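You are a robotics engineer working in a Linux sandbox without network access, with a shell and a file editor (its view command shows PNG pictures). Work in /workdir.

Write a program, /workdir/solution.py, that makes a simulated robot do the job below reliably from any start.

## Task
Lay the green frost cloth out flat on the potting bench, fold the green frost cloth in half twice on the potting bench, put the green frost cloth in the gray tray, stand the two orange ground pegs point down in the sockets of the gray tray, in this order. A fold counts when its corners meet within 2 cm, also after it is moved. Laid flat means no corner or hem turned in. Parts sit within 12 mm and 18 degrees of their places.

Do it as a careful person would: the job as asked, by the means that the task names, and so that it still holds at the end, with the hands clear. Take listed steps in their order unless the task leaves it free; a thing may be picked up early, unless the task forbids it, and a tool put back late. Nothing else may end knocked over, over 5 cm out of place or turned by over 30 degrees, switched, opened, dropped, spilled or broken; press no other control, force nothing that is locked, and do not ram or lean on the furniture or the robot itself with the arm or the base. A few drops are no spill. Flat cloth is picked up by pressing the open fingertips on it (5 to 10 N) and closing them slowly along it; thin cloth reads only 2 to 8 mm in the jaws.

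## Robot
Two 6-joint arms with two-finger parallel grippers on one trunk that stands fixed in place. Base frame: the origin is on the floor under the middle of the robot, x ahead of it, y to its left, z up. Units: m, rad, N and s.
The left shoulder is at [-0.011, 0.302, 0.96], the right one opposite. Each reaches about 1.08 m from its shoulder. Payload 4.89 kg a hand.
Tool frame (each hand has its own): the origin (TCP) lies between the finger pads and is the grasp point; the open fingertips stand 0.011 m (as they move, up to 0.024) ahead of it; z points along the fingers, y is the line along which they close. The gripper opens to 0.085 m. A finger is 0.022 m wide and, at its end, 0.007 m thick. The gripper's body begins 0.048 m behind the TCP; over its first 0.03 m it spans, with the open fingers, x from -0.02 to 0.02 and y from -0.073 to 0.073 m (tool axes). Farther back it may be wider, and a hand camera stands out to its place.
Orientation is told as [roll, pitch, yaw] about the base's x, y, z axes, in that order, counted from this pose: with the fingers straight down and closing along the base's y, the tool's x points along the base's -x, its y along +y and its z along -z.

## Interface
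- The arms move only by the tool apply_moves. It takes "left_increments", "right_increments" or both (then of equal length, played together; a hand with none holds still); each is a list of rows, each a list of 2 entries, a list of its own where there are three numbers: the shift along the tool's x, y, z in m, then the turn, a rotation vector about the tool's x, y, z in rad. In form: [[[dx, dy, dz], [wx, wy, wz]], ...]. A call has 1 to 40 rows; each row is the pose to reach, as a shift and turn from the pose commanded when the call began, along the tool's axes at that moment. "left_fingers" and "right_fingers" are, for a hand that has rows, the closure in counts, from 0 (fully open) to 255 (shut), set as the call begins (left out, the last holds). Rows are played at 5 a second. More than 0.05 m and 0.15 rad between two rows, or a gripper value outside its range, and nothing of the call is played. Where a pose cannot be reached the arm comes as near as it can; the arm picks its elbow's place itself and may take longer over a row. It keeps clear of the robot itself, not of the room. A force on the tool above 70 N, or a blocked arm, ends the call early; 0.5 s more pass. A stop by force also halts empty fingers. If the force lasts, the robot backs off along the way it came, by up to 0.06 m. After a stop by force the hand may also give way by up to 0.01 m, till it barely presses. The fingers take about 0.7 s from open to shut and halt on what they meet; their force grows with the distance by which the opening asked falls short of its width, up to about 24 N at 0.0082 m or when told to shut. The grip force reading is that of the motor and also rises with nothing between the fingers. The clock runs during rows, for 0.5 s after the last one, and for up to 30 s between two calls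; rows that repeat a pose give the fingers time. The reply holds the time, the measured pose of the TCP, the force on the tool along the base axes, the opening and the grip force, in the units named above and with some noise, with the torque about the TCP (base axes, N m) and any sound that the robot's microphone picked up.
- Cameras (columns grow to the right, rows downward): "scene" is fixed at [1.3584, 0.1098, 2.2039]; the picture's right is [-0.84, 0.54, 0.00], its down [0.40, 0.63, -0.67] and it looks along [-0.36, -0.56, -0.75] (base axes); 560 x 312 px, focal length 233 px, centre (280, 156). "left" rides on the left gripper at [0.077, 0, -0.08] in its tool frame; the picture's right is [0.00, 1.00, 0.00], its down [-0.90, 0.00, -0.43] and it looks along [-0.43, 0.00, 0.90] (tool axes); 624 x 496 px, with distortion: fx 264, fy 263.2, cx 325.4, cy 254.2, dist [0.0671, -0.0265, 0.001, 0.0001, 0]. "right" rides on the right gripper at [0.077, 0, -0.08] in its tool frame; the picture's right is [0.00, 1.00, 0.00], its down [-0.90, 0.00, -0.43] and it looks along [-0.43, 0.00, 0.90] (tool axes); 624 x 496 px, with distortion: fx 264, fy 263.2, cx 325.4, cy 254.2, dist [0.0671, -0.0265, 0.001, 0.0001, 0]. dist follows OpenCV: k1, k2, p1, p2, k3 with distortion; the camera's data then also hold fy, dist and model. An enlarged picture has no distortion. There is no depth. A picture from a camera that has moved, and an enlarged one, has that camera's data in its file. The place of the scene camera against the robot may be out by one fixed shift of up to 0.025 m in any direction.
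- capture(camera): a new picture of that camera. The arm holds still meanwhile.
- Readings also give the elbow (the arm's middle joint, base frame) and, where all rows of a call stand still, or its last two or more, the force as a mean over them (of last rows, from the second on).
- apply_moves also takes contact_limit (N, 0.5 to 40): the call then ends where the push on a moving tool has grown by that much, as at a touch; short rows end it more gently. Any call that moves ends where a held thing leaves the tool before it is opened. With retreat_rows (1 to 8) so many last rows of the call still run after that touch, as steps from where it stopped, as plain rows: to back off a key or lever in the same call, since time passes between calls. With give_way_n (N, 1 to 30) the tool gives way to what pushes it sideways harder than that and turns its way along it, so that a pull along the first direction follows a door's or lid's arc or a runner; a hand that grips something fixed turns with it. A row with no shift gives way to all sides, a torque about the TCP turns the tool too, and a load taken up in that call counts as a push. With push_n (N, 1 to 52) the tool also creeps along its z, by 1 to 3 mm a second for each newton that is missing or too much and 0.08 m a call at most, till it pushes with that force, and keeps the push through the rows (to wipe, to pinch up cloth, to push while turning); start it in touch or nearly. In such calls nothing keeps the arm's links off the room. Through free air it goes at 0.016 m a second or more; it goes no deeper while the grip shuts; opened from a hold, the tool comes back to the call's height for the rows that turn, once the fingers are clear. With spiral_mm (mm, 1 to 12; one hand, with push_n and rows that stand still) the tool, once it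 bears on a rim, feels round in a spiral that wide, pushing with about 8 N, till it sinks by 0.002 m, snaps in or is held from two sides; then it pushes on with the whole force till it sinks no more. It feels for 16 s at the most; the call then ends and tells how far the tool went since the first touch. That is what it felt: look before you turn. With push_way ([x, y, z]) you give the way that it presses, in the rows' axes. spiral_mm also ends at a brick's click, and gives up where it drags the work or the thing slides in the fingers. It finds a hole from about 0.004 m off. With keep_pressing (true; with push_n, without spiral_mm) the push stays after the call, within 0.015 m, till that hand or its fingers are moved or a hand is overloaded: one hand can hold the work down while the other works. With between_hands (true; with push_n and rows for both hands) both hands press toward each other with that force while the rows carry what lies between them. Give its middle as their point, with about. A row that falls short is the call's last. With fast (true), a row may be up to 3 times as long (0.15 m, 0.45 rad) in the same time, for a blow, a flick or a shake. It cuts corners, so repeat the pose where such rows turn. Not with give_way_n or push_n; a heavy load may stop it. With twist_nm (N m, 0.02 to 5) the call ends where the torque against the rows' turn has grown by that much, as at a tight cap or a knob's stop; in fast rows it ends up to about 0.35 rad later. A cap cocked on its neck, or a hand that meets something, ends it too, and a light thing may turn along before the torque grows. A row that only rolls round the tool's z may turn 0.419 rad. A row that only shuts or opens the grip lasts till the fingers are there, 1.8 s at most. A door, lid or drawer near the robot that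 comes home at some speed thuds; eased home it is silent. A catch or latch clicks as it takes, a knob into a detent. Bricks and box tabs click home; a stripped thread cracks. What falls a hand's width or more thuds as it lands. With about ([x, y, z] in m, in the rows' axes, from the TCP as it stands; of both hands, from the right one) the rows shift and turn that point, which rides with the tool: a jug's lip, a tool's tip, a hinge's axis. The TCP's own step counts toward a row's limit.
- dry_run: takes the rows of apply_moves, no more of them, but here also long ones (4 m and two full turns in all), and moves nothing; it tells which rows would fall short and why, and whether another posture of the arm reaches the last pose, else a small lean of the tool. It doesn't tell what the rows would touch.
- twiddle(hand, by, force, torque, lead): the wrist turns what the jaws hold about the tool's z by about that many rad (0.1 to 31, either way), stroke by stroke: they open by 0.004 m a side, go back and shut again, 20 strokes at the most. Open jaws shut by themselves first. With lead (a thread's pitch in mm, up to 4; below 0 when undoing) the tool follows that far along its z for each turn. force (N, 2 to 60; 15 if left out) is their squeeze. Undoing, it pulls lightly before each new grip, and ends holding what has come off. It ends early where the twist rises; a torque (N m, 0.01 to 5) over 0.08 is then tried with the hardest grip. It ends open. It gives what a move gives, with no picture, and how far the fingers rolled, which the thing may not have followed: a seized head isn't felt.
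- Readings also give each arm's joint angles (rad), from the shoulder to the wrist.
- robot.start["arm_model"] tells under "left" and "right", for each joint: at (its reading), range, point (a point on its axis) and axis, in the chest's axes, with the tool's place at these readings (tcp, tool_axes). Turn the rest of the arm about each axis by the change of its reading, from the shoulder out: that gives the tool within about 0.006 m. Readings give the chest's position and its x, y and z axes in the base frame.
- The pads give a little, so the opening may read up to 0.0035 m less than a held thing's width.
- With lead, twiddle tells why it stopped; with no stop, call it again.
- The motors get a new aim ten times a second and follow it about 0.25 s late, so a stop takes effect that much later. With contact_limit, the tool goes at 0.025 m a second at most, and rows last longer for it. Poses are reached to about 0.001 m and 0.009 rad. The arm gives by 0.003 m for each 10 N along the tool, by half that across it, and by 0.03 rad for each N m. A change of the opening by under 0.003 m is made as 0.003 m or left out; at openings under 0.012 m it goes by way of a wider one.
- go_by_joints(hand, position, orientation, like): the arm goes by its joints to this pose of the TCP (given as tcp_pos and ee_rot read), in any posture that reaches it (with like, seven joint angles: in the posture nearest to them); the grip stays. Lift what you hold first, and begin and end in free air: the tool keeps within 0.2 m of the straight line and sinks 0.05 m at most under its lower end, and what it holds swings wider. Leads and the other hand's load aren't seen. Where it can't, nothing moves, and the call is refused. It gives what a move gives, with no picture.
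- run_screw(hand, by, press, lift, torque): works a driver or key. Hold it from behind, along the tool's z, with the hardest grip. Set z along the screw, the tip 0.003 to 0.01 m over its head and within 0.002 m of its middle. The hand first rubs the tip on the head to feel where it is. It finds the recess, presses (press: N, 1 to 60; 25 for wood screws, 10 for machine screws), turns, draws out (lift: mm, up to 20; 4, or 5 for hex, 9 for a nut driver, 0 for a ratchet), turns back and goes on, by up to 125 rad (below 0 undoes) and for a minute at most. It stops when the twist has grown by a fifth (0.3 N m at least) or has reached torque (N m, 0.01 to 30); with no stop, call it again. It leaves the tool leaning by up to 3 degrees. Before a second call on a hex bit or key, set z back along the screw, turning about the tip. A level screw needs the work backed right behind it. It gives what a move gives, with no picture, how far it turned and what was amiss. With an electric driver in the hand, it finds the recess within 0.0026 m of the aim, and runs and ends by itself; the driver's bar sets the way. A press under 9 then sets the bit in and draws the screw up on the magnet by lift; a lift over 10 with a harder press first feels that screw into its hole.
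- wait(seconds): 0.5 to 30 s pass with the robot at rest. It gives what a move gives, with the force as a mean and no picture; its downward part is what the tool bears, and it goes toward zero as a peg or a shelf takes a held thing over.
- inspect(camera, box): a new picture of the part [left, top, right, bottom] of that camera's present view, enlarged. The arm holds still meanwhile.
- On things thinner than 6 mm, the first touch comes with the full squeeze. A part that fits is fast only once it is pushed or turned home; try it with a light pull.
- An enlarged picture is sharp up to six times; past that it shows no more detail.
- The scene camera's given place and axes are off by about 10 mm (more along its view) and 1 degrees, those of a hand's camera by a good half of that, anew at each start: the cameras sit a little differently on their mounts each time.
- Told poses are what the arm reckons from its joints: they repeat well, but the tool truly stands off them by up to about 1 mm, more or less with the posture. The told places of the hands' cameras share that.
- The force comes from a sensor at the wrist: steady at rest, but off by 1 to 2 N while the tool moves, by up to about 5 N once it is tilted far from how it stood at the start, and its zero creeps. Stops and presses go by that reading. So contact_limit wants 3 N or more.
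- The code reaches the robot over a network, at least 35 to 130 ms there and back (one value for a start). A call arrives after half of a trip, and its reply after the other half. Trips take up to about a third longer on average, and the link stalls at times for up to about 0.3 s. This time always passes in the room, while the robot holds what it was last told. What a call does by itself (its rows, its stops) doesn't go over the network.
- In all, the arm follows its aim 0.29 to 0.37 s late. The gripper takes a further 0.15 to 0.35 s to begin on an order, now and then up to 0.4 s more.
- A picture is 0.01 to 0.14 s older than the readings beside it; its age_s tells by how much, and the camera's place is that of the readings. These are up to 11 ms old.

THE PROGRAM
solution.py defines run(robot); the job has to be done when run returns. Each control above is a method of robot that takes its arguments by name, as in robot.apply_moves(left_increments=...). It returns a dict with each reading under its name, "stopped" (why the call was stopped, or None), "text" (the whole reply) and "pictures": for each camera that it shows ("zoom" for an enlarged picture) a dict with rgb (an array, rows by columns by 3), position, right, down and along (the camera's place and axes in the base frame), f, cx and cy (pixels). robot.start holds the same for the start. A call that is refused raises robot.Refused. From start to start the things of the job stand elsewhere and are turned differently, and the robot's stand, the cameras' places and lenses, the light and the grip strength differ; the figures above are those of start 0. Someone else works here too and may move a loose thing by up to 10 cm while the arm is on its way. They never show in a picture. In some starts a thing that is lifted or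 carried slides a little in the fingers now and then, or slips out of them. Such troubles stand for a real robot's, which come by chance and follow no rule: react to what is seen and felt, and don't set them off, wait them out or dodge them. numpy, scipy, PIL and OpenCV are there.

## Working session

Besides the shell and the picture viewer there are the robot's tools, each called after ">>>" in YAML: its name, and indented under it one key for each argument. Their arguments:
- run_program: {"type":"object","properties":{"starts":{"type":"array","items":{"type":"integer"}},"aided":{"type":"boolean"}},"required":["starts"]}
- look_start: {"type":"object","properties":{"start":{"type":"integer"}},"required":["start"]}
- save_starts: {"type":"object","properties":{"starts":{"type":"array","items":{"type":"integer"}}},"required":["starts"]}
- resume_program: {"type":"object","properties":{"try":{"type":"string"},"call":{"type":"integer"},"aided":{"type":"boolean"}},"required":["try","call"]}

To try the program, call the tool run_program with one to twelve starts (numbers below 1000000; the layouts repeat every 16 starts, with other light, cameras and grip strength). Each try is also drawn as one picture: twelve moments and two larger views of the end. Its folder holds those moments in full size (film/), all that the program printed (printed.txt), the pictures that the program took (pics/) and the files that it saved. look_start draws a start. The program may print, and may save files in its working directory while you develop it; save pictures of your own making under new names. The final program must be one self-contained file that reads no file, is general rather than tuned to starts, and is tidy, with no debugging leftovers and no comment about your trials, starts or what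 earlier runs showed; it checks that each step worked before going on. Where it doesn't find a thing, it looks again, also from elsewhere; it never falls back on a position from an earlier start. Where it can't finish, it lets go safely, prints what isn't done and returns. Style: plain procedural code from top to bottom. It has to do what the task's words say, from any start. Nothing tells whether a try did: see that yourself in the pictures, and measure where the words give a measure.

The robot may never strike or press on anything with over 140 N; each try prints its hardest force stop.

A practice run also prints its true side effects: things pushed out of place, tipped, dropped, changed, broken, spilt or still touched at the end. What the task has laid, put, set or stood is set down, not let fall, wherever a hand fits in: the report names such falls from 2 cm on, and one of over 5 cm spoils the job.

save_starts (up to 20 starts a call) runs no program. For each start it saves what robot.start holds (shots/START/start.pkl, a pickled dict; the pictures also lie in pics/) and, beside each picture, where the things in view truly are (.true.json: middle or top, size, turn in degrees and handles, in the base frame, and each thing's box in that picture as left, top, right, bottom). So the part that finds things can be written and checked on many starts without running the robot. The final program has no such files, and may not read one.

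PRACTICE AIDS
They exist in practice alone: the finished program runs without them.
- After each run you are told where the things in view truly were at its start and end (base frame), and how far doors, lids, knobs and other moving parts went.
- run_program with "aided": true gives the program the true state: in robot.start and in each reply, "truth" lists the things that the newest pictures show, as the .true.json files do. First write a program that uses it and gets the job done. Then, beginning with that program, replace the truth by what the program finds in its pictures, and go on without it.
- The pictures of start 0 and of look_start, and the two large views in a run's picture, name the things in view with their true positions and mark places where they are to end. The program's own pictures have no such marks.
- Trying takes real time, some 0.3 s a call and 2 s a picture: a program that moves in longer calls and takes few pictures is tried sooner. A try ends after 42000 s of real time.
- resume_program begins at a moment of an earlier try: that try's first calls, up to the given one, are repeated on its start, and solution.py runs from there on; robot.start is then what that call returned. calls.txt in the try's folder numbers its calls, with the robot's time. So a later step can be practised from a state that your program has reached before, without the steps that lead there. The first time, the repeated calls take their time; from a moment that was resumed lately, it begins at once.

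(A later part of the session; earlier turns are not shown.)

```bash
cd /workdir; cat dev/flat.py
```

```text
def corners_within(view, line):
    """The outline's corners, but for those that the view's own border makes."""
    inside = cv2.erode(view.shown.astype(np.uint8), np.ones((21, 21)), borderValue=0)
    return [c for c in (corners_of(line) if line is not None else [])
            if inside[tuple(np.clip((c.place - view.corner) / view.cell, 0, len(inside) - 1).astype(int)[::-1])]]


def blunt_corner(line, inward):
    """The outline's outermost point against a direction, taken for a corner that is turned in."""
    return SimpleNamespace(place=line[np.argmin(line @ inward)], inward=unit(inward), merit=-4.0)


def closer_look(hand, corner, yaw, tilt):
    """A corner as it shows from close above it, or None."""
    above = (*(np.array([*corner.place, 0.0]) - 0.125 * attitude(yaw, tilt)[:, 2]), yaw, tilt, 0.0)
    move(**{hand: [lift(hand, 0.12), above]}, step=SWIFT, fingers=0, settle=1)
    view = zoom(hand, corner.place, 0.07, cell=0.0005)
    line = outline_of(view, green_of(view))
    shown('close', view, line)
    if line is None or np.linalg.norm(line - corner.place, axis=1).min() > 0.03:
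        return None
    alike = [c for c in corners_within(view, line) if np.linalg.norm(c.place - corner.place) < 0.035 and c.inward @ corner.inward > 0.7]
    blunt = blunt_corner(line[np.linalg.norm(line - corner.place, axis=1) < 0.035], corner.inward)
    return max(alike + [blunt], key=lambda c: c.merit)


def pick_corner(hand, corner, yaw_near=None, depth=0.016):
    """Look at a corner from close by and pinch it. A thin grip may hold the mere tip, so it is taken anew once."""
    raised = False
    for _ in range(4):
        hold = hold_at(hand, corner.place, corner.inward, depth, yaw_near)
        corner = hold and closer_look(hand, corner, hold.yaw, hold.tilt)
        hold = corner and hold_at(hand, corner.place, corner.inward, depth, yaw_near)
        if not hold:
            note('   no stance', hand, corner and corner.place)
            return False
        opening = pinch(hand, hold)
        if opening > (0.00135 if raised else 0.00175):
            return True
        raised = opening > 0.0008
        depth = 0.015 if raised else min(depth + 0.005, 0.026)
        grip([hand], counts(0.04))
    return False


def slide(hand, start, shift, closing=RIGHTWARD, level=0.0):
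    """Press the shut fingertips on something that lies about so high and draw it along; False if out of reach.

    Near its base an arm would jam on an outward stroke, so there the fingers trail.
    """
    if not holds(other(hand)):
        park(other(hand))
    stance = pinch_attitude(hand, [start + shift, start], closing, level=level)
    if not stance:
        return False
    outward = start - S.shoulder[hand][:2]
    trail = np.interp(np.linalg.norm(outward), (0.48, 0.66), (0.7, 0.0)) * (unit(outward) @ unit(shift) > 0.3)
    angles = leaning(*stance, 0.0, trail * unit(outward))
    way = [lift(hand, 0.14)] + [standing(start, level + z, 0.0, *angles) for z in (0.08, 0.015)]
    move(**{hand: way}, fingers=255, settle=1)
    zero, parts = load_on(hand), 1 + int(np.linalg.norm(shift) / 0.02) * (radius(hand) < 0.5); D.f = []
    touch(hand, standing(start, -0.004, 0.0, *angles))
    for part in range(parts):
        press(hand, zero, load_on(hand) - zero if part else 0.0)
        if not move(**{hand: [(*(S.aim[hand][:2] + shift / parts),)]}, step=0.01, limit=25):
            break
    note('   slide', start.round(3), shift.round(3), np.round(angles, 1), S.now[hand + '_force'], *D.f)
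    move(**{hand: [lift(hand, 0.12)]})
    return True


def draw(start, shift):
    """Slide the cloth with the right hand, or with the left one where the right arm is cramped; True if done."""
    room = np.linalg.norm(start - S.shoulder["right"][:2])
    return room < 0.52 and slide("left", start, shift) or room > 0.42 and slide("right", start, shift)


def turn_out(corner):
    """Stroke outward with one slanting fingertip just above the cloth, which lays a turned-in or raised corner down."""
    x, y = corner.place
    if x < EDGE + 0.012 or y > -0.165 or x > 0.155 and y > -0.24:
        return
    hand = min(HANDS, key=lambda h: abs(np.linalg.norm(corner.place - S.shoulder[h][:2]) - 0.65))
    park(other(hand))
    stance = pinch_attitude(hand, [corner.place + run * corner.inward for run in (0.035, -0.035)], corner.inward)
    if not stance:
        return
    roll = -0.45 * np.sign(along(stance[0] + np.pi / 2) @ corner.inward)

    def stroke(run, height):
        return standing(corner.place + run * corner.inward, height, 0.03, *stance, roll)

    if not all(within_reach(hand, stroke(run, 0.0)) for run in (0.04, -0.035)):
        return
    move(**{hand: [lift(hand, 0.1), stroke(0.04, 0.07), stroke(0.04, 0.012)]}, fingers=counts(0.03))
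    touch(hand, stroke(0.04, -0.004))
    level = S.aim[hand][2] - stroke(0.04, 0.0)[2] + 0.002
    move(**{hand: [stroke(0.04, level), stroke(-0.033, level), stroke(-0.035, 0.03), stroke(-0.02, 0.08)]}, step=0.012)
    note('   turn out', corner.place.round(3), hand, round(level, 4))


def let_go(*hands, opening=0.06):
    grip(hands, counts(opening), rows=3)
    move(**{h: [(None, None, S.aim[h][2] + 0.1)] for h in hands})


# ------------------------------------------------- the cloth in both hands

def together(pose_of, way):
    """Both hands' ways through some stations, the right wrist giving way outward where the arms would meet."""
    def giving(pose, give):
        tips = np.array(pose[:3]) + TIP * attitude(*pose[3:])[:, 2]
        return tips_at(tips[:2], tips[2], *leaning(*pose[3:], give * unit(tips[:2] - S.shoulder["right"][:2])))

    stations = [max(({"left": pose_of("left", *station), "right": giving(pose_of("right", *station), give)}
                     for give in (0.0, 0.2, 0.4, 0.6, 0.8)), key=lambda poses: min(clearance(poses), 0.18)) for station in way]
    return {h: [poses[h] for poses in stations] for h in HANDS}


def by_hem(left, across, span, way):
    """Ways for the hands that hold a hem from its left end on, through (distance ahead, height, the cloth's slope)."""
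    ahead = np.array([-across[1], across[0]])

    def pose_of(hand, run, height, slope):
        side, square, flat = -1 if hand == "left" else 1, round(np.cos(S.turn[hand])), np.cos(slope) ** 2
        spot = left + run * ahead + (span / 2 + side * (span / 2 - 0.01 * flat)) * across
        yaw = heading(across) + S.turn[hand] + side * abs(square) * np.arctan(np.cos(slope))
        tilt = -side * square * np.arcsin(np.sin(slope) / np.sqrt(2))
        roll = -0.35 * np.cos(yaw) if hand == "left" and not square else 0.0
        swing = side * across * APART[hand] * flat * (span < 0.2)
        if hand == "left" and S.slant:
            swing = -S.slant * flat * unit(across + np.sign(np.cos(slope)) * ahead)
        return tips_at(spot, height, *leaning(yaw, tilt, roll, swing))

    return together(pose_of, way)


def carry(span, way, side=SIDE, **options):
    """Lead the held hem, square to the bench and with its left end on a line, through (x, height, the cloth's slope)."""
    return move(**by_hem(np.array([0.0, side - 0.02 * (span < 0.378)]), RIGHTWARD, span, way), **options)


def both_hold():
    return all(holds(h) for h in HANDS)


def hang(slope, longest):
    """Lift the cloth in both hands, turn it square to the bench and draw it taut; tells the hands' distance or None."""
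    left, right = (tips_of(h)[:2] for h in HANDS)
    span, top = np.linalg.norm(right - left) - 0.03, [(-0.17, LONG + 0.02, PLUMB)]
    height = max(0.07, min(tips_of(h)[2] for h in HANDS))
    move(**by_hem(left, unit(right - left), span, [(0.0, height, (3 * slope + PLUMB) / 4)]), step=0.04)
    if both_hold() and carry(span, top):
        carry(longest, top, step=0.003 if slope else 0.0012, limit=3)
        span = np.linalg.norm(tips_of("left") - tips_of("right")) - 0.003
        note('span %.3f' % span, [(S.now[h + '_opening'], near(h), round(np.degrees(S.aim[h][3]))) for h in HANDS], S.now['right_force']); scene('hang', 0.25, 0.42)
        return span if both_hold() else None
    return None


def lay_away(span):
    """Lay the cloth that hangs by a long hem on the bench, away from the robot, touching down at a shallow angle."""
    start, end, low = EDGE + 0.01, min(0.05, farthest("left", SIDE - 0.02, 0.01, 0.5)), 0.09
    runs = np.linspace(0, end - start, 9)
    falls = np.interp(runs, (0, 0.05, 0.12, 0.205, 0.305), (0.008, 0.026, 0.053, 0.118, 0.224))
    heights = np.maximum(low, SHORT - falls)
    bends = np.minimum(2.4 * runs, np.interp(heights, (0.07, 0.15, 0.26), (1.0, 0.6, 0.33)))
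    if carry(span, [(start, SHORT + 0.02, PLUMB)], settle=4):
        carry(span, [*zip(start + runs, heights, PLUMB + bends), (end, low, 2.95)], step=0.025, settle=1)


# ------------------------------------------------------------- laying flat

def usable(corner):
    x, y = corner.place
    return EDGE + 0.012 < x < 0.22 and -0.76 < y < -0.165 and hold_at("right", corner.place, corner.inward, 0.04)


def comb(span):
    """Let the cloth down before the bench and draw it over the edge, which strokes its lower hem straight."""
    end = min(FAR - 0.02, farthest("left", SIDE, 0.03, 0.65))
    carry(span, [(EDGE - 0.045, SHORT + 0.03, PLUMB)], settle=4)
    carry(span, [(EDGE - 0.045, min(0.3, end - EDGE - 0.05), PLUMB), (end - 0.08, 0.08, 2.5), (end, 0.022, 2.95)], step=0.025, settle=1)


def trailing_tips():
    """The corners of the cloth that trails from the left hand, first those that may end a long hem from there."""
    line, held = overview(), tips_of("left")[:2]
    tips = [c for c in corners_of(line) if c.inward[0] < -0.3 and c.merit > -4]
    farthest_out = blunt_corner(line, [-1.0, 0.0])
    tips += [farthest_out] * all(np.linalg.norm(c.place - farthest_out.place) > 0.03 for c in tips)
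    tips = [c for c in tips if c.place[0] > EDGE + 0.07 and usable(c)]
    note('tips', [(c.place.round(3), round(np.linalg.norm(c.place - held), 3), round(c.merit, 1)) for c in tips])
    return sorted(tips, key=lambda c: 14 * abs(np.linalg.norm(c.place - held) - 0.4) - np.clip(c.merit, -3.0, -0.7))[:2]


def next_corner(span):
    """Lay the cloth down toward the robot and move the right hand on to one of the corners that trail."""
    start = min(farthest("left", SIDE - 0.02, 0.29, 1.6), farthest("right", SIDE, 0.0, 0.2) + 0.045, 0.01)
    carry(span, [(start, 0.315, PLUMB)], settle=4)
    carry(span, [(start - 0.045, 0.255, 1.45), (start - 0.15, 0.2, 1.15), (-0.235, 0.05, 0.6)], step=0.025)
    if not both_hold():
        return False
    let_go("right")
    move(left=[(-0.27, -0.185)])
    S.turn = {"left": max(S.turn["left"] - np.pi, -1.25), "right": 0.0}
    tips = trailing_tips() if holds("left") else []
    for tip in tips:
        if pick_corner("right", tip, -1.0):
            if S.now["right_opening"] < 0.0025 or tip is tips[-1]:
                return True
            let_go("right")
    return False


def long_side(span):
    """Draw the cloth that hangs by a short hem over the edge, and move the right hand on to the left trailing corner."""
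    side = SIDE - 0.06
    end = min(0.06, farthest("left", side - 0.02, 0.3, 1.0))
    height = np.interp(end, (-0.06, 0.06), (0.36, 0.26))
    carry(span, [(EDGE - 0.045, LONG + 0.03, PLUMB)], side, settle=4)
    carry(span, [(EDGE - 0.045, 0.27, PLUMB), (end - 0.06, 0.2, 2.2), (end, height, 2.0), (end, height - 0.07, 1.8)], side, step=0.025)
    if not both_hold():
        return False
    let_go("right")
    move(left=[(None, side + 0.05, height - 0.08)])
    line = overview()
    alike = sorted((c for c in corners_of(line) if c.inward @ [1.0, -1.0] > 1.1), key=lambda c: c.place[0])
    corner = next(filter(usable, [end_of(line, [1.0, -1.0])] + alike), None)
    note('side', corner and corner.place.round(3), corner and round(corner.merit, 1))
    if not (holds("left") and corner and pick_corner("right", corner, -2.0)):
        return False
    move(right=[(None, None, 0.06), (-0.19, -0.48, height - 0.08, -1.5, 0.0, 0.0)])
    S.turn = {"left": min(S.turn["left"] + np.pi, 1.9), "right": 0.0}
    return True


def spread(slope, longest):
    """With two corners in the hands, go on to a long hem; True if the cloth was laid out by one."""
    span, fresh, least = hang(slope, longest), slope != PLUMB, 0.378
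    for count in range(3):
        if span and (span > LONG or count == 0 and not fresh):
            span, fresh = next_corner(span) and hang(np.pi, 0.58), False
        elif span and 0.28 < span < least:
            span, fresh, least = long_side(span) and hang(1.0, 0.58), False, 0.355
    if not span or not least < span < LONG:
        return False
    if fresh and span > 0.39:
        comb(span)
    else:
        lay_away(span)
    scene('away', 0.05, 0.36)
    if not both_hold():
        return False
    let_go(*HANDS, opening=0.07)
    return True


def watch_edge():
    """The outline and corners of what lies on the bench by its front edge, as the left hand sees them."""
    view = zoom("left", (-0.16, -0.28), 0.16)
    line = outline_of(view, green_of(view) * (view.x > EDGE + 0.003))
    shown('tail', view)
    return line, [] if line is None else corners_within(view, line) + [blunt_corner(line, DRAG)]


def take_tail():
    """Draw the cloth that hangs from the right hand over the bench's edge, and take its last corner in the left."""
    crossing, aside = np.array([EDGE, -0.235]), along(-0.9)
    for height in (0.38, 0.27):
        park("left")
        move(right=[(*lift("right", 0.32), None, 0, 0), (-0.2, -0.3, 0.62, 0.9), (*(crossing - 0.05 * DRAG),)], settle=4)
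        move(right=[(None, None, height), (*(crossing + (height - 0.04) * DRAG), 0.24)], step=0.03)
        if not holds("right"):
            return False
        move(left=[eye_pose("left", (-0.25, -0.1, 0.3), 0.0, 0.0)], step=SWIFT, fingers=0, settle=1)
        for _ in range(6):
            line = watch_edge()[0]
            if line is None or line[:, 0].min() > EDGE + 0.025:
                break
            pull = 0.022 if line[:, 0].min() > EDGE + 0.006 else 0.045
            move(right=[(*(S.aim["right"][:3] + pull * np.array([*DRAG, 0.3])),)], step=0.02, settle=1)
        reach, height = min(np.linalg.norm(S.aim["right"][:2] - crossing), 0.46), S.aim["right"][2] - 0.05
        for more in (0.0, 0.06):
            move(right=[(*(crossing + (reach + more) * aside), height, 0.65)])
            tail = min(watch_edge()[1], key=lambda c: c.place @ DRAG - 0.012 * max(c.merit, -3), default=None)
            note('tail', tail and (tail.place.round(3), round(tail.merit, 1)), near('right'))
            if not holds("right"):
                return False
            if tail and tail.place[0] > EDGE + 0.012 and -0.41 < tail.place[1] < -0.165:
                if pick_corner("left", tail, 0.8):
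                    return True
                break
    move(right=[(None, None, 0.06)])
    let_go("right")
    return False


def make_room(corner):
    """Lean the right hand about its fingertips if its arm would bar the left one from a corner."""
    if clearance({"left": (*corner.place, 0.12, 0.8, 0.3, 0.0)}) < 0.21:
        move(right=[tips_at(tips_of("right")[:2], 0.02, S.aim["right"][3], -0.55)])


def take_hem(hem):
    """Take the near hem's left and right corner in the two hands, or else nothing."""
    left, right = hem
    way = heading(right.place - left.place)
    if not pick_corner("right", right, way + np.pi / 4):
        return False
    make_room(left)
    if not pick_corner("left", left, 0.8):
        let_go("right")
        return False
    S.turn = {"left": np.pi * round((S.aim["left"][3] - way + np.pi / 4) / np.pi), "right": 0.0}
    return True


def box_of(line):
    """The outline's near left, far left, far right and near right corners."""
    return np.array([line[np.argmax(line @ way)] for way in ([-1, 1], [1, 1], [1, -1], [-1, -1])])


def area_of(line):
    return cross(line, np.roll(line, -1, 0)).sum() / 2


def four_corners(line):
    """Where the outline's four sides would meet, in the order of its box, and how far the cloth keeps from there."""
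    corners = []
    for outward in ([-1, 1], [1, 1], [1, -1], [-1, -1]):
        onward = np.roll(line, -np.argmax(line @ outward), 0)
        (p, a), (q, b) = ((side[35:65].mean(0), unit((side[65:95] - side[35:65]).mean(0))) for side in (onward, onward[::-1]))
        tip = p + a * cross(q - p, b) / cross(a, b) if abs(a @ b) < 0.3 else onward[0] + 0.03 * unit(outward)
        gaps = np.linalg.norm(line - tip, axis=1)
        corners.append(SimpleNamespace(tip=tip, gap=gaps.min(), place=line[gaps.argmin()], inward=-unit(outward)))
    return corners


def draw_on(line, far):
    """Draw the cloth on from the edge by its far hem, as near as may be to the corner that lags."""
    lags = FAR - far[:, 0]
    side = lags.argmax()
    for share in (0.18, 0.4, 0.6, 0.82):
        spot = line[np.argmin(np.linalg.norm(line - far[side] - share * (far[1 - side] - far[side]), axis=1))] - [0.03, 0.0]
        run = min(np.interp(share, (0.18, 0.82), (lags.max(), lags.min())), np.ptp(lags) + 0.05, 0.09)
        aside = np.clip(SIDE + 0.005 - LONG / 2 - far[:, 1].mean(), -0.02, 0.02) + (-0.1 if side else 0.1) * run
        if run <= 0 or draw(spot, np.array([run, aside])):
            return


def tidy_up(line, done):
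    """If the cloth lies open by a long hem, turn out a corner, draw it on from the edge or stretch a side; True if so."""
    box, corners, share = box_of(line), four_corners(line), area_of(line) / SHORT / LONG
    far, lags = box[1:3], FAR - box[1:3, 0]
    if not (LONG - 0.06 < far[0, 1] - far[1, 1] < LONG + 0.02 and area_of(line) > -0.85 * area_of(box)):
        return False
    overhangs = line[:, 0].min() < EDGE + 0.014
    ears = [c for c in corners if c.gap > 0.011 and not times_in(done["ears"], c.place) and usable(c)]
    lack, end, start = max((length - np.linalg.norm(corners[a].tip - corners[b].tip), a, b)
                           for a, b, length in ((3, 0, LONG), (2, 1, LONG), (1, 0, SHORT), (2, 3, SHORT)))
    if ears and (overhangs or share > 0.92) and len(done["ears"]) < 5:
        done["ears"].append(ears[0].place)
        turn_out(ears[0])
    elif overhangs and lags.max() > 0.004 and len(done["pulls"]) < 8:
        done["pulls"].append(far)
        draw_on(line, far)
    elif not overhangs and lags.min() > -0.04 and share > 0.88 and 0.012 < lack < 0.07 and len(done["stretches"]) < 2:
        done["stretches"].append(corners[end].place)
        draw(corners[end].place + 0.04 * corners[end].inward, lack * unit(corners[end].tip - corners[start].tip))
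    else:
        return False
    return True


def end_of(line, inward):
    """The outline's outermost corner against a direction, be it a sound one or not."""
    blunt = blunt_corner(line, inward)
    alike = [c for c in corners_of(line) if np.linalg.norm(c.place - blunt.place) < 0.025 and c.inward @ blunt.inward > 0.8]
    return max([blunt] + alike, key=lambda c: c.merit)


def near_hem(line):
    """The two ends of the outline's near side; None if they make no hem."""
    ends = [end_of(line, [1.0, -1.0]), end_of(line, [1.0, 1.0])]
    hem = ends[1].place - ends[0].place
    return ends if 0.27 < -hem[1] < LONG + 0.02 and abs(hem[0]) < 0.15 else None


def draw_off_board(line, corner):
    """If the near left corner lies on the board, draw it to the right by the hem beside it; True if so."""
    spot = line[np.argmin(np.linalg.norm(line - [corner.place[0], -0.225], axis=1))] + [0.028, 0.0]
    return corner.place[1] > -0.168 and spot[0] > EDGE and draw(spot, (corner.place[1] + 0.2) * RIGHTWARD)


def dent_of(line):
    """How far the outline strays from four straight sides."""
    box = np.array([c.tip for c in four_corners(line)])
    return np.abs([cross(line - a, unit(b - a)) for a, b in zip(box, np.roll(box, 1, 0))]).min(0).max()


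def lies_flat(line):
    box = box_of(line)
    return (area_of(line) > 0.965 * SHORT * LONG and max(c.gap for c in four_corners(line)) <= 0.011 and dent_of(line) < 0.016
            and np.linalg.norm(box[0] - box[3]) > LONG - 0.03 and box[0, 1] > -0.3 and line[:, 0].min() > S.brink + 0.005)


def lies_folded(line):
    return area_of(line) < 0.58 * SHORT * LONG and len(line) > 600 and dent_of(line) < 0.02 and max(c.gap for c in four_corners(line)) < 0.025


def take_any(line, tried):
    """Take the likeliest corner in the right hand, or else any part of the cloth's edge; of folds, the top layer."""
    corner = max(filter(usable, corners_of(line)), key=lambda c: c.merit - 3 * times_in(tried, c.place), default=None)
    sound = corner and times_in(tried, corner.place) < 2
    if not sound:
        sides = np.roll(line, -8, 0) - np.roll(line, 8, 0)
        edge = [SimpleNamespace(place=p, inward=along(heading(side) + np.pi / 2)) for p, side in zip(line[::20], sides[::20])]
        edge.sort(key=lambda e: times_in(tried, e.place) - np.linalg.norm(e.place - line.mean(0)))
        corner = next(filter(usable, edge), None)
    if corner is None:
        out_of_tray()
        return
    tried.append(corner.place)
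    if sound and not lies_folded(line):
        pick_corner("right", corner)
        return
    hold = hold_at("right", corner.place + 0.02 * corner.inward * bool(sound), corner.inward, 0.035)
    if hold:
        pinch("right", hold, roll=0.0)


def times_in(tried, place):
    return sum(np.linalg.norm(place - earlier) < 0.015 for earlier in tried)


def put_down(hand):
    """Lay what a hand holds on the free part of the bench."""
    park(other(hand))
    y = next((y for y in (-0.33, -0.28) if clearance({hand: (-0.17, y, 0.56, 0, 0, 0)}) > 0.19), -0.24)
    move(**{hand: [(*lift(hand, 0.3), None, 0, 0), (-0.17, y, 0.56, 0.0)]}, settle=2)
    move(**{hand: [(None, None, 0.25), (min(0.0, farthest(hand, y, 0.0, 0.5)), y, 0.05)]}, step=0.035)
    let_go(hand)


def free_left():
    """Put down what the left hand holds, unless the right holds it too, and get that hand out of the way."""
    S.slant = 0.0
    if both_hold():
        let_go("left")
    elif holds("left"):
        put_down("left")
    park("left")


def lay_flat():
    """Open the cloth till it lies flat with a long hem toward the robot; tells its outline."""
    tried, done, laid, passes = [], defaultdict(list), False, 0
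    while S.now["time"] < PATIENCE:
        free_left()
        if not holds("right"):
            line = overview()
            note('area %.2f' % (area_of(line) / SHORT / LONG), *(['gaps', [round(c.gap * 1000) for c in four_corners(line)], 'dent %.0f' % (dent_of(line) * 1000), 'T', D.truth and D.truth['lies_open']] if area_of(line) > 0.8 * SHORT * LONG else []))
            if lies_flat(line):
                return line
            if tidy_up(line, done):
                continue
            share = area_of(line) / SHORT / LONG
            hem = near_hem(line) if (share > 0.3 if laid else share > 0.55 and not lies_folded(line)) else None
            passes += 1
            if hem and passes < 6 and draw_off_board(line, hem[0]):
                continue
            done = defaultdict(list)
            if hem and passes < 6 and all(map(usable, hem)):
                laid = not take_hem(hem) or spread(0.0, LONG + 0.02)
                continue
            take_any(line, tried)
        laid, passes = False, 0
        if holds("right") and take_tail():
            S.turn = {h: np.pi / 2 for h in HANDS}
            laid = spread(PLUMB, 0.6)
    raise Unfinished("the cloth does not lie flat")
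```

```bash
cd /workdir; cat dev/fold.py; cat dev/main2.py; cat dev/clean.py
```

```text
# ----------------------------------------------------------------- folding

INSET, OVERHANG = 0.015, 0.023
LETTING_OVER = ((-0.04, 0.0), (0.0, 0.0), (0.05, 0.0035), (0.09, 0.015), (0.15, 0.056), (0.2, 0.11), (0.255, 0.175))
TURNING_BACK = ((0.245, 0.16, 1.45), (0.19, 0.15, 1.1), (0.1, 0.15, 0.8))


def lead(left, across, span, way, **options):
    """Lead the held hem along a way that is counted from a place for its left end."""
    return move(**by_hem(left, across, span, way), **options)


def held_hem():
    """The left fingertips' place, and the direction and length of the line from there to the right ones."""
    left, right = (tips_of(h)[:2] for h in HANDS)
    return left, unit(right - left), np.linalg.norm(right - left)


def lower_end(spot):
    """Where the left side of the strip that lies about a spot runs, and how far its end juts over the bench's edge.

    Each is taken from the hand that looks down on it more steeply.
    """
    sides, ends = [(np.inf, spot[1])], [(np.inf, OVERHANG)]
    for hand in HANDS:
        lens = lens_now(hand)
        column, row = project(lens, S.fix[hand], np.array([*spot, 0.0]))
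        if 30 < column < 594 and 30 < row < (460 if abs(column - lens["cx"]) > 110 else FINGERS_ROW - 15):
            view = zoom(hand, spot + 0.03 * RIGHTWARD, 0.085, cell=0.0006, lowest=496)
            line = outline_of(view, green_of(view) * (view.x < spot[0] + 0.016))
            eye = camera(lens, S.fix[hand])[0]
            shown('low', view)
            if line is None:
                ends.append((1.0, -0.02))
            elif line[:, 0].max() > spot[0]:
                side, slants = line[line[:, 0] > spot[0] - 0.012, 1].max(), np.abs(eye[:2] - spot) / eye[2]
                sides.append((slants[1], side))
                ends.append((slants[0], S.brink - line[np.abs(line[:, 1] - side + 0.045) < 0.012, 0].min(initial=spot[0])))
                note('   by', hand, eye.round(3), side.round(4), ends[-1][1].round(4))
    return min(sides)[1], min(ends)[1]


def scooping(spot, height, opening, way, slant):
    """The pose of a hand, slanting along a way, that has the end of its lower finger over a spot, at a height."""
    angles = leaning(heading(way) + np.pi / 2, 0.0, 0.0, -slant * way)
    axes = attitude(*angles)
    return (*(np.array([*spot, height]) - ahead_at(opening) * axes[:, 2] + opening / 2 * np.sign(axes[2, 1]) * axes[:, 1]), *angles)


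def scooping_line():
    """How far left by the bench's edge the left arm can still take a corner from below."""
    for y in np.arange(SIDE - 0.01, -0.3, -0.005):
        if within_reach("left", scooping(np.array([S.brink - 0.036, y + 0.01]), 0.0, 0.07, along(-np.pi / 4), 0.65)):
            break
    return y


def scoop(hand, corner, inset):
    """Take a left corner that overhangs the bench's edge by its faces, with one finger from below; tells the opening.

    Where the arm has room, that finger sweeps along under the hem first, which raises a drooping tip.
    The fingers close in steps and the hand follows each, so that the lower finger stays where it is.
    """
    above = (*corner.place, 0.125, 0.0, 0.0, 0.0)
    move(**{hand: [lift(hand, 0.12), above]}, step=SWIFT, fingers=0, settle=1)
    view = zoom(hand, corner.place, 0.07, cell=0.0005); shown('close', view)
    line = outline_of(view, green_of(view) * (view.x < S.brink + 0.012))
    if line is None:
        return 0.0
    y = line[:, 1].max() - inset
    S.beyond = S.brink - 0.008 - line[line[:, 1] > y - 0.01, 0].min()
    if S.beyond < 0.002:
        note('   no overhang', S.beyond); pairs('   before')
        return 0.0

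    def under(skew, back, aside, height, opening=0.07):
        way = along(skew - np.pi / 4)
        return scooping(np.array([S.brink - 0.003 + 0.011 * way[1], y - aside]) - back * way, height, opening, way, slant)

    for sweep, skew, slant in product((1.0, 0.0), (0.0, 0.2, -0.2, -0.4), (SLANT, 0.8, 0.7, 0.6)):
        first, aside = (0.5, 0.025) if sweep else (skew, 0.0)
        legs = [[under(first, 0.035, aside, 0.05), under(first, 0.035, aside, -0.002)],
                [under(first, 0.025, aside, -0.028), under(first, 0.0, aside, -0.036)],
                [under(first, 0.0, aside, -0.01), under(first, 0.0, 0.4 * aside, -0.01)],
                [under(skew, 0.0, 0.0, -0.008), under(skew, 0.0, 0.0, 0.004)]]
        if all(within_reach(hand, pose) for leg in legs for pose in leg) and can_go(hand, *np.concatenate(legs)):
            break
    S.inset = inset - 0.012 * skew
    note('   scoop', hand, np.round([S.brink - 0.011, y], 3), 'beyond %.3f' % S.beyond, slant, skew, sweep); pairs('   before')
    move(**{hand: legs[0]}, fingers=counts(0.07))
    for leg in legs[1:]:
        move(**{hand: leg}, step=0.012, limit=5)
    for opening in (0.057, 0.043, 0.029, 0.015):
        grip([hand], counts(opening), rows=1)
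        move(**{hand: [under(skew, 0.0, 0.0, 0.004, opening)]})
    grip([hand], 255)
    move(**{hand: [under(skew, 0.0, 0.0, 0.019, 0.0)]}, settle=1)
    peek(hand); note('   scooped', S.now[hand + '_opening'], inhand(hand))
    return S.now[hand + "_opening"]


def release(hand, opening):
    """Open a hand a little and draw it back along its fingers, which leaves a corner where it is."""
    move(**{hand: [(None, None, S.aim[hand][2] + 0.01)]}, fingers=counts(opening), settle=3)
    move(**{hand: [(*(S.aim[hand][:3] - 0.08 * tool(hand)[1][:, 2]),)]}, step=0.018)


def take_stack(hand, corner, inset, *enough):
    """Scoop up corners that lie on each other. They are all in the jaws if these read enough, as given for each try."""
    for least in enough:
        opening = scoop(hand, corner, inset)
        if opening >= least:
            return True
        release(hand, 0.045)
        if opening < 0.0008:
            break
    return False


def tent_at(hand, spot, ahead):
    """How a hand may pinch up a ridge across a direction, with its fingertips' lowest edge on a spot; None if it cannot."""
    yaw_near = heading(ahead) + (np.pi / 2 if hand == "left" else -np.pi / 2)
    hold = hold_at(hand, spot, ahead, 0.0, yaw_near)
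    hold = hold and hold_at(hand, spot + np.clip(0.04 * hold.tilt, -0.009, 0.009) * along(hold.yaw), ahead, 0.0, yaw_near)
    return hold if hold and abs(along(hold.yaw) @ ahead) < 0.31 else None


def middle_of(hand, line):
    """The middle of the short hem on a hand's side, measured from its far corner, and the ways inward and ahead there."""
    way = 1 if hand == "left" else -1
    far = four_corners(line)[1 if hand == "left" else 2].tip
    hem = np.roll(line, -np.linalg.norm(line - far, axis=1).argmin(), 0)[::way][:260]
    middle = hem[np.abs(np.linalg.norm(hem - far, axis=1) - SHORT / 2).argmin()]
    ahead = unit(far - middle)
    return middle, way * np.array([ahead[1], -ahead[0]]), ahead


def take_middle(hand, middle, inward, ahead):
    """Pinch up a hem's middle, farther inward with each try."""
    for inset in (0.012, 0.017, 0.022):
        hold = tent_at(hand, middle + inset * inward, ahead)
        if hold and pinch(hand, hold, 0.0) > 0.0012:
            return True
        grip([hand], counts(0.04))
    return False


def take_middles():
    """Pinch up the middles of the two short hems, drawing the left one nearer first if that arm falls short."""
    park("left")
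    line = overview()
    if not take_middle("right", *middle_of("right", line)):
        return False
    for _ in range(7):
        middle, inward, ahead = middle_of("left", line)
        nearer = next((run for run in np.arange(0, 0.3, 0.01) if tent_at("left", middle + 0.012 * inward - [run, 0.0], ahead)), 0.3)
        if nearer == 0:
            return take_middle("left", middle, inward, ahead)
        for y in middle[1] - np.array([0.1, 0.06]):
            start = np.array([max(line[np.abs(line[:, 1] - y) < 0.01, 0].min(initial=0.0) + 0.025, S.brink + 0.065), y])
            if slide("left", start, np.array([max(-nearer - 0.018, S.brink + 0.015 - start[0]), 0.0])):
                break
        above = farthest("left", -0.16, 0.24, 0.38), -0.16, 0.24 + TIP, np.pi / 2, 0.0, 0.0
        move(left=[lift("left", 0.12), above], step=SWIFT, fingers=0, settle=1)
        view = zoom("left", (-0.05, -0.3), 0.25)
        line = outline_of(view, green_of(view)); shown('hem', view); truth('hem')
        if line is None or len(line) < 600:
            break
    return False


def by_ridge(left, across, way, stances):
    """Ways for the hands that hold a ridge from its left end on, through (distance ahead, height, the wrists' lean)."""
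    ahead = np.array([-across[1], across[0]])

    def pose_of(hand, run, height, lean):
        offset, turn, tilt = stances[hand]
        swing = lean * ahead * (0.4 if hand == "left" else 1.0)
        return tips_at(left + run * ahead + offset * across, height, *leaning(heading(across) + turn, tilt, 0.0, swing))

    return together(pose_of, way)


def first_fold(line):
    """Lift the flat cloth along its middle, so that its halves hang together, and draw it on again over the edge."""
    for corner in four_corners(line)[1:]:
        turn_out(corner)
    if not take_middles():
        let_go(*HANDS)
        return False
    left, across, span = held_hem()
    span = max(span, LONG - 0.03)
    stances = {h: (span * (h == "right"), np.pi * round((S.aim[h][3] - heading(across)) / np.pi), S.aim[h][4]) for h in HANDS}
    move(**by_ridge(left, across, [(0.0, 0.08, 0.0), (0.0, 0.2, 0.0)], stances), step=0.03)
    left = np.array([S.brink - OVERHANG, min(scooping_line(), SIDE - 0.02) - 0.012])
    move(**by_ridge(left, RIGHTWARD, [(-0.007, 0.2, 0.0)], stances), step=0.035, settle=4); scene('hang', 0.1, 0.33)
    move(**by_ridge(left, RIGHTWARD, [(-0.007, 0.13, 0.0)], stances), step=0.03)
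    move(**by_ridge(left, along(0.05 - np.pi / 2), [(0.04, 0.11, 0.2), (0.11, 0.06, 0.5), (0.166, 0.02, 0.7)], stances),
         step=0.02, settle=1)
    held = both_hold()
    release("right", 0.03)
    release("left", 0.03)
    free_left()
    return held


def folded_to(length):
    """The corners of the cloth if it lies half its breadth by so long, else None."""
    line = overview()
    corners = four_corners(line); boxed('FOLD', line)
    return corners if abs(area_of(line) / (length * SHORT / 2) - 1) < 0.09 and dent_of(line) < 0.025 else None


def pick_fold(corner):
    """Pinch the strip's closed corner across the fold, which takes both layers equally far from the hem."""
    for depth, roll in ((0.012, 0.04), (0.016, 0.025), (0.018, 0.06)):
        hold = hold_at("right", corner.place, corner.inward, 0.018, -0.8)
        corner = hold and closer_look("right", corner, hold.yaw, hold.tilt)
        if not corner:
            return False
        lengthwise, crosswise = (along(heading(corner.inward) + turn) for turn in (np.pi / 4, -np.pi / 4))
        hold = hold_at("right", corner.place + 0.014 * lengthwise, crosswise, depth, -1.5)
        if hold and pinch("right", hold, roll) > 0.0017:
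            return True
        grip(["right"], counts(0.04))
    return False


def take_end(loose, closed):
    """Hang the strip by the two corners of its left end; tells the hands' distance, or None."""
    park("right")
    if not take_stack("left", loose, INSET, 0.0022, 0.0022) or not pick_fold(closed):
        return None
    S.turn, S.slant = {h: 0.0 for h in HANDS}, SLANT
    left, _, span = held_hem()
    span -= 0.002
    lead(left + [0.03, 0.0], along(-0.6), span, [(0.0, 0.15, 2.2)], step=0.04)
    lead(np.array([-0.2, SIDE - 0.05]), RIGHTWARD, span, [(0.0, LONG + 0.03, PLUMB)])
    scene('hang', 0.25, 0.42); note('span %.3f' % span, [(S.now[h + '_opening'], inhand(h)) for h in HANDS])
    return span if both_hold() else None


def second_fold():
    """Let the strip's lower end just over the bench's edge, lay more than half of it down and roll the rest back."""
    corners = folded_to(LONG)
    span = corners and take_end(*corners[:2])
    if not span:
        return False
    left, drop = np.array([S.brink, min(scooping_line(), SIDE - 0.06)]), LONG - S.inset - 0.018
    plumb = left[1] + 0.013
    for again in range(4):
        lead(left, RIGHTWARD, span, [(0.12, 0.3, 1.3)] * bool(again) + [(-0.04, LONG + 0.02, PLUMB)], settle=5)
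        lead(left, RIGHTWARD, span, [(run, drop - fall, PLUMB) for run, fall in LETTING_OVER], step=0.02)
        lead(left, RIGHTWARD, span, TURNING_BACK, step=0.025, settle=1)
        if not both_hold():
            return False
        side, juts = lower_end(np.array([S.brink + 0.018, plumb]))
        pairs('look %.3f juts %.3f' % (plumb - side, juts))
        if juts > 0.0115:
            break
        drop -= min(0.7 * (0.018 - juts), 0.015)
    skew = np.clip((plumb - side) / LONG, -0.12, 0.12)
    left, across = np.array([S.brink - OVERHANG, side - S.beyond + 0.004]), along(2 * skew - np.pi / 2)
    lead(left, across, span + 0.008, [(0.06, 0.09, 0.4), (S.inset + 0.02, 0.03, 0.2), (S.inset + 0.001, 0.014, 0.2)],
         step=0.02, settle=1)
    scene2('rel', [*(left + 0.09 * RIGHTWARD), 0.0], 0.2); note('   in', inhand('left'), '|', inhand('right'))
    held = both_hold()
    release("right", 0.045)
    release("left", 0.025)
    free_left()
    return held


def into_tray():
    """Take the packet by its four corners, hang it over the tray and lay it in."""
    corners = folded_to(LONG / 2); spread_of('F2')
    if not corners:
        return False
    corner, _, opposite, _ = corners
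    size, corner.inward = np.hypot(SHORT, LONG) / 2, unit(opposite.tip - corner.tip)
    park("right")
    tray = S.tray = find_tray()
    way = along(tray.yaw - np.arctan2(SHORT, LONG))
    far = tray.middle + size / 2 * way - [0.008, 0.006]
    hand = min(HANDS, key=lambda h: cdist([corner.place, far], [S.shoulder[h][:2]]).max())
    park(other(hand))
    if not take_stack(hand, corner, 0.02, 0.0038, 0.004):
        return False
    yaw, drop = heading(corner.inward) + np.pi / 2, size - 0.022
    move(**{hand: [tips_at(corner.place + run * corner.inward, height, yaw, 0.0) for run, height in ((0.06, 0.09), (0.14, 0.2), (0.13, 0.37))]
            + [tips_at(far + 0.025 * way, 0.37, heading(way) + np.pi / 2, 0.0)]}, step=0.035, settle=4)
    scene2('hung', [*far, 0.2], 0.25); spread_of('hung'); note('   in', S.now[hand + '_opening'], inhand(hand))
    slope = ((-0.025, drop + 0.01, 0.0), (0.02, drop - 0.01, 0.0), (0.08, drop - 0.045, 0.1), (0.17, drop - 0.13, 0.3),
             (drop - 0.045, 0.08, 0.45), (drop - 0.018, 0.04, 0.45))
    move(**{hand: [tips_at(far - run * way, height, *leaning(heading(way) + np.pi / 2, 0.0, 0.0, -slant * way))
                   for run, height, slant in slope]}, step=0.02, settle=1)
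    release(hand, 0.03)
    return True


def seen_in_tray():
    """The outline of the cloth in or on the tray; None if it does not show there."""
    hand = min(HANDS, key=lambda h: np.linalg.norm(S.shoulder[h][:2]))
    park(other(hand))
    look_over(hand, (S.tray.middle[0] - 0.03, S.tray.middle[1], 0.4), -0.15, 0.15)
    view = zoom(hand, S.tray.middle, 0.17, 0.025, 0.0006)
    line = outline_of(view, green_of(view))
    shown('tray', view); spread_of('tray'); line is not None and len(line) > 100 and boxed('TRAY', line)
    return line if line is not None and len(line) > 100 else None


def lies_in_tray():
    """Whether the cloth lies within the tray's walls as a neat quarter of itself."""
    line = seen_in_tray()
    if line is None:
        return False
    inside = np.abs((line - S.tray.middle) @ np.array([along(S.tray.yaw), along(S.tray.yaw + np.pi / 2)]).T) < (0.15, 0.13)
    return (inside.all() and abs(area_of(line) / (SHORT * LONG / 4) - 1) < 0.07
            and max(c.gap for c in four_corners(line)) < 0.014 and dent_of(line) < 0.014)


def out_of_tray():
    """Pinch the cloth that lies in the tray, by its near left corner if that works, and lift it clear."""
    line = seen_in_tray()
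    if line is None:
        raise Unfinished("the cloth lies out of reach")
    corner = box_of(line)[0]
    inward = unit(line.mean(0) - corner)
    for depth in (0.04, 0.07, 0.1):
        spot = S.tray.middle + np.clip(corner + depth * inward - S.tray.middle, (-0.09, -0.07), (0.09, 0.07))
        for hand in HANDS[::-1]:
            park(other(hand))
            hold = hold_at(hand, spot, inward, 0.0, level=0.02)
            if hold and abs(hold.tilt) < 0.25 and pinch(hand, hold, 0.0, 0.05) > 0.0014:
                move(**{hand: [(None, None, 0.2), (-0.12, -0.05, 0.56, None, 0.0, 0.0)]})
                return


def run(robot):
    global PATIENCE
    PATIENCE = 3000
    try:
        boot(robot)
        while True:
            line = lay_flat()
            boxed('FLAT', line)
            ok = first_fold(line) and second_fold() and into_tray()
            note('RESULT', ok)
            if ok:
                good = lies_in_tray(); note('VERDICT', good)
                if good:
                    break
                out_of_tray()
        stand_pegs(); note('PEGS')
    except (Unfinished, robot.Refused) as e:
        note('UNFINISHED', e)
        free_left()
        if holds("right"):
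            put_down("right")
"""Build the final program: core + flat + fold + pegs + final, with the development hooks cut out."""
import ast, builtins, re, sys
DEBUG = set('note shown scene scene2 keep pairs near inhand look oblique boxed spread_of dump truth peek'.split())
text = ''.join(open('/workdir/dev/%s.py' % f).read() for f in 'core flat fold pegs final'.split())
def debug(node):
    if not isinstance(node, (ast.Expr, ast.Assign)): return False
    src = ast.unparse(node)
    if re.match(r'D\.', src): return True
    if isinstance(node, ast.Expr):
        v = node.value.values[-1] if isinstance(node.value, ast.BoolOp) else node.value
        return isinstance(v, ast.Call) and isinstance(v.func, ast.Name) and v.func.id in DEBUG
    return False
lines = text.split('\n')
for n in sorted((n for n in ast.walk(ast.parse(text)) if debug(n)), key=lambda n: (-n.lineno, -n.col_offset)):
    assert n.lineno == n.end_lineno
    l = lines[n.lineno - 1]; a, b = l[:n.col_offset], l[n.end_col_offset:]
    if a.rstrip().endswith(';'): l = a.rstrip()[:-1] + b
    elif b.lstrip().startswith(';'): l = a + b.lstrip()[1:].lstrip()
    else: l = a + b
    lines[n.lineno - 1] = l if l.strip() else None
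out = '\n'.join(l for l in lines if l is not None)
tree = ast.parse(out)
top = {n.name for n in tree.body if isinstance(n, (ast.FunctionDef, ast.ClassDef))}
top |= {t.id for n in tree.body if isinstance(n, ast.Assign) for t in ast.walk(n) if isinstance(t, ast.Name) and isinstance(t.ctx, ast.Store)}
top |= {(a.asname or a.name) for n in tree.body if isinstance(n, (ast.Import, ast.ImportFrom)) for a in n.names}
used = {n.id for n in ast.walk(tree) if isinstance(n, ast.Name) and isinstance(n.ctx, ast.Load)}
print('unused:', sorted(top - used - {'run'}))
for f in tree.body:
    if isinstance(f, ast.FunctionDef):
        stored = {n.id for n in ast.walk(f) if isinstance(n, ast.Name) and isinstance(n.ctx, ast.Store)}
        local = stored | {n.arg for n in ast.walk(f) if isinstance(n, ast.arg)} | {n.name for n in ast.walk(f) if isinstance(n, (ast.FunctionDef, ast.ExceptHandler))}
        loads = {n.id for n in ast.walk(f) if isinstance(n, ast.Name) and isinstance(n.ctx, ast.Load)}
        bad = loads - local - top - set(dir(builtins)); idle = local - loads - {'_', f.name}
        if bad or idle: print(f.name, 'undefined', bad, 'idle', idle)
print(len(out.split('\n')), 'lines; longest', max(map(len, out.split('\n'))))
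open(sys.argv[1] if len(sys.argv) > 1 else '/workdir/dev/clean_out.py', 'w').write(out)
```

```bash
cd /workdir; cat dev/t4.py | head -40; cat dev/ed.py; ls runs/109_start84/pics | sed -n '1,5p'; ls runs/109_start84/pics | awk -F_ '$1>=760 && $1<=840' | grep png | tr '\n' ' '; sed -n 765,775p runs/109_start84/calls.txt | cut -c1-200; grep -n "fix\|frame\|origin" runs/109_start84/log.txt | head
```

```text
import sys,glob,re,json,time; sys.path.insert(0,'dev')
from core import *
from geo import load,TR
for d in sorted(glob.glob('runs/010_start*')):
    n=int(re.search(r'start(\d+)',d).group(1)); t=TR[n%16]; S.origin=np.array([t[0],t[1],0.8]); S.axes=Rotation.from_euler('z',np.radians(t[2])).as_matrix()
    o=str(n)
    for h in HANDS:
        p=load(sorted(glob.glob(d+f'/pics/*_{h}.png'))[1])
        o+=' %s '%h[0]+str([(g.place*1000).round().astype(int).tolist()+[int(np.degrees(heading(g.way)))] for g in pegs_in(top_view(p,np.zeros(6),(0,0),0.8,0.022,0.002))]).replace(' ','')
    x=np.load(d+'/fix_left.npy')[:6]; ps=[load(f) for f in sorted(glob.glob(d+'/pics/*_left.png'))]
    for i in (2,3):
        r=tray_in(top_view(ps[i],x,(-0.1,0),0.25,RIM,0.001))
        o+=' | '+('None' if r is None else '%s %.1f m%.2f'%((r.middle*1000).round(1),np.degrees(r.yaw),r.merit))
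    o+=' '+str([(g.place*1000).round().astype(int).tolist() for g in pegs_in(top_view(ps[2],x,(-0.2,0),0.2,0.024,0.001))]).replace(' ','')
    print(o)
def path(f): return f if '/' in f else '/workdir/dev/%s.py' % f
def sub(f, a, b):
    s = open(path(f)).read(); assert s.count(a) == 1, (f, s.count(a), a[:60]); open(path(f), 'w').write(s.replace(a, b))
def cut(f, start, end, new):
    s = open(path(f)).read(); i = s.index(start); j = s.index(end, i) if end else len(s); open(path(f), 'w').write(s[:i] + new + s[j:])
000_left.json
000_left.png
000_right.json
000_right.png
000_scene.json
764_zoom.png 778_zoom.png 787_zoom.png 790_zoom.png 806_zoom.png 808_zoom.png 817_zoom.png 821_zoom.png 822_zoom.png 824_zoom.png 831_zoom.png 834_zoom.png 836_zoom.png 765 1435.9 s apply_moves
766 1439.4 s apply_moves
767 1441.6 s apply_moves
768 1441.7 s inspect
769 1443.8 s apply_moves
770 1448.1 s apply_moves
771 1448.2 s inspect
772 1450.5 s apply_moves
773 1450.6 s inspect
774 1450.7 s dry_run
775 1454.3 s apply_moves
1:   32 fix left [ 3.2 -6.   3.4  0.9  2.7 -0.8]
2:   32 fix right [ -0.9  -2.3   7.9 -12.5  -0.1  -8. ]
4:   46 frame [0.7141 0.2017 0.7997] 0.33
```

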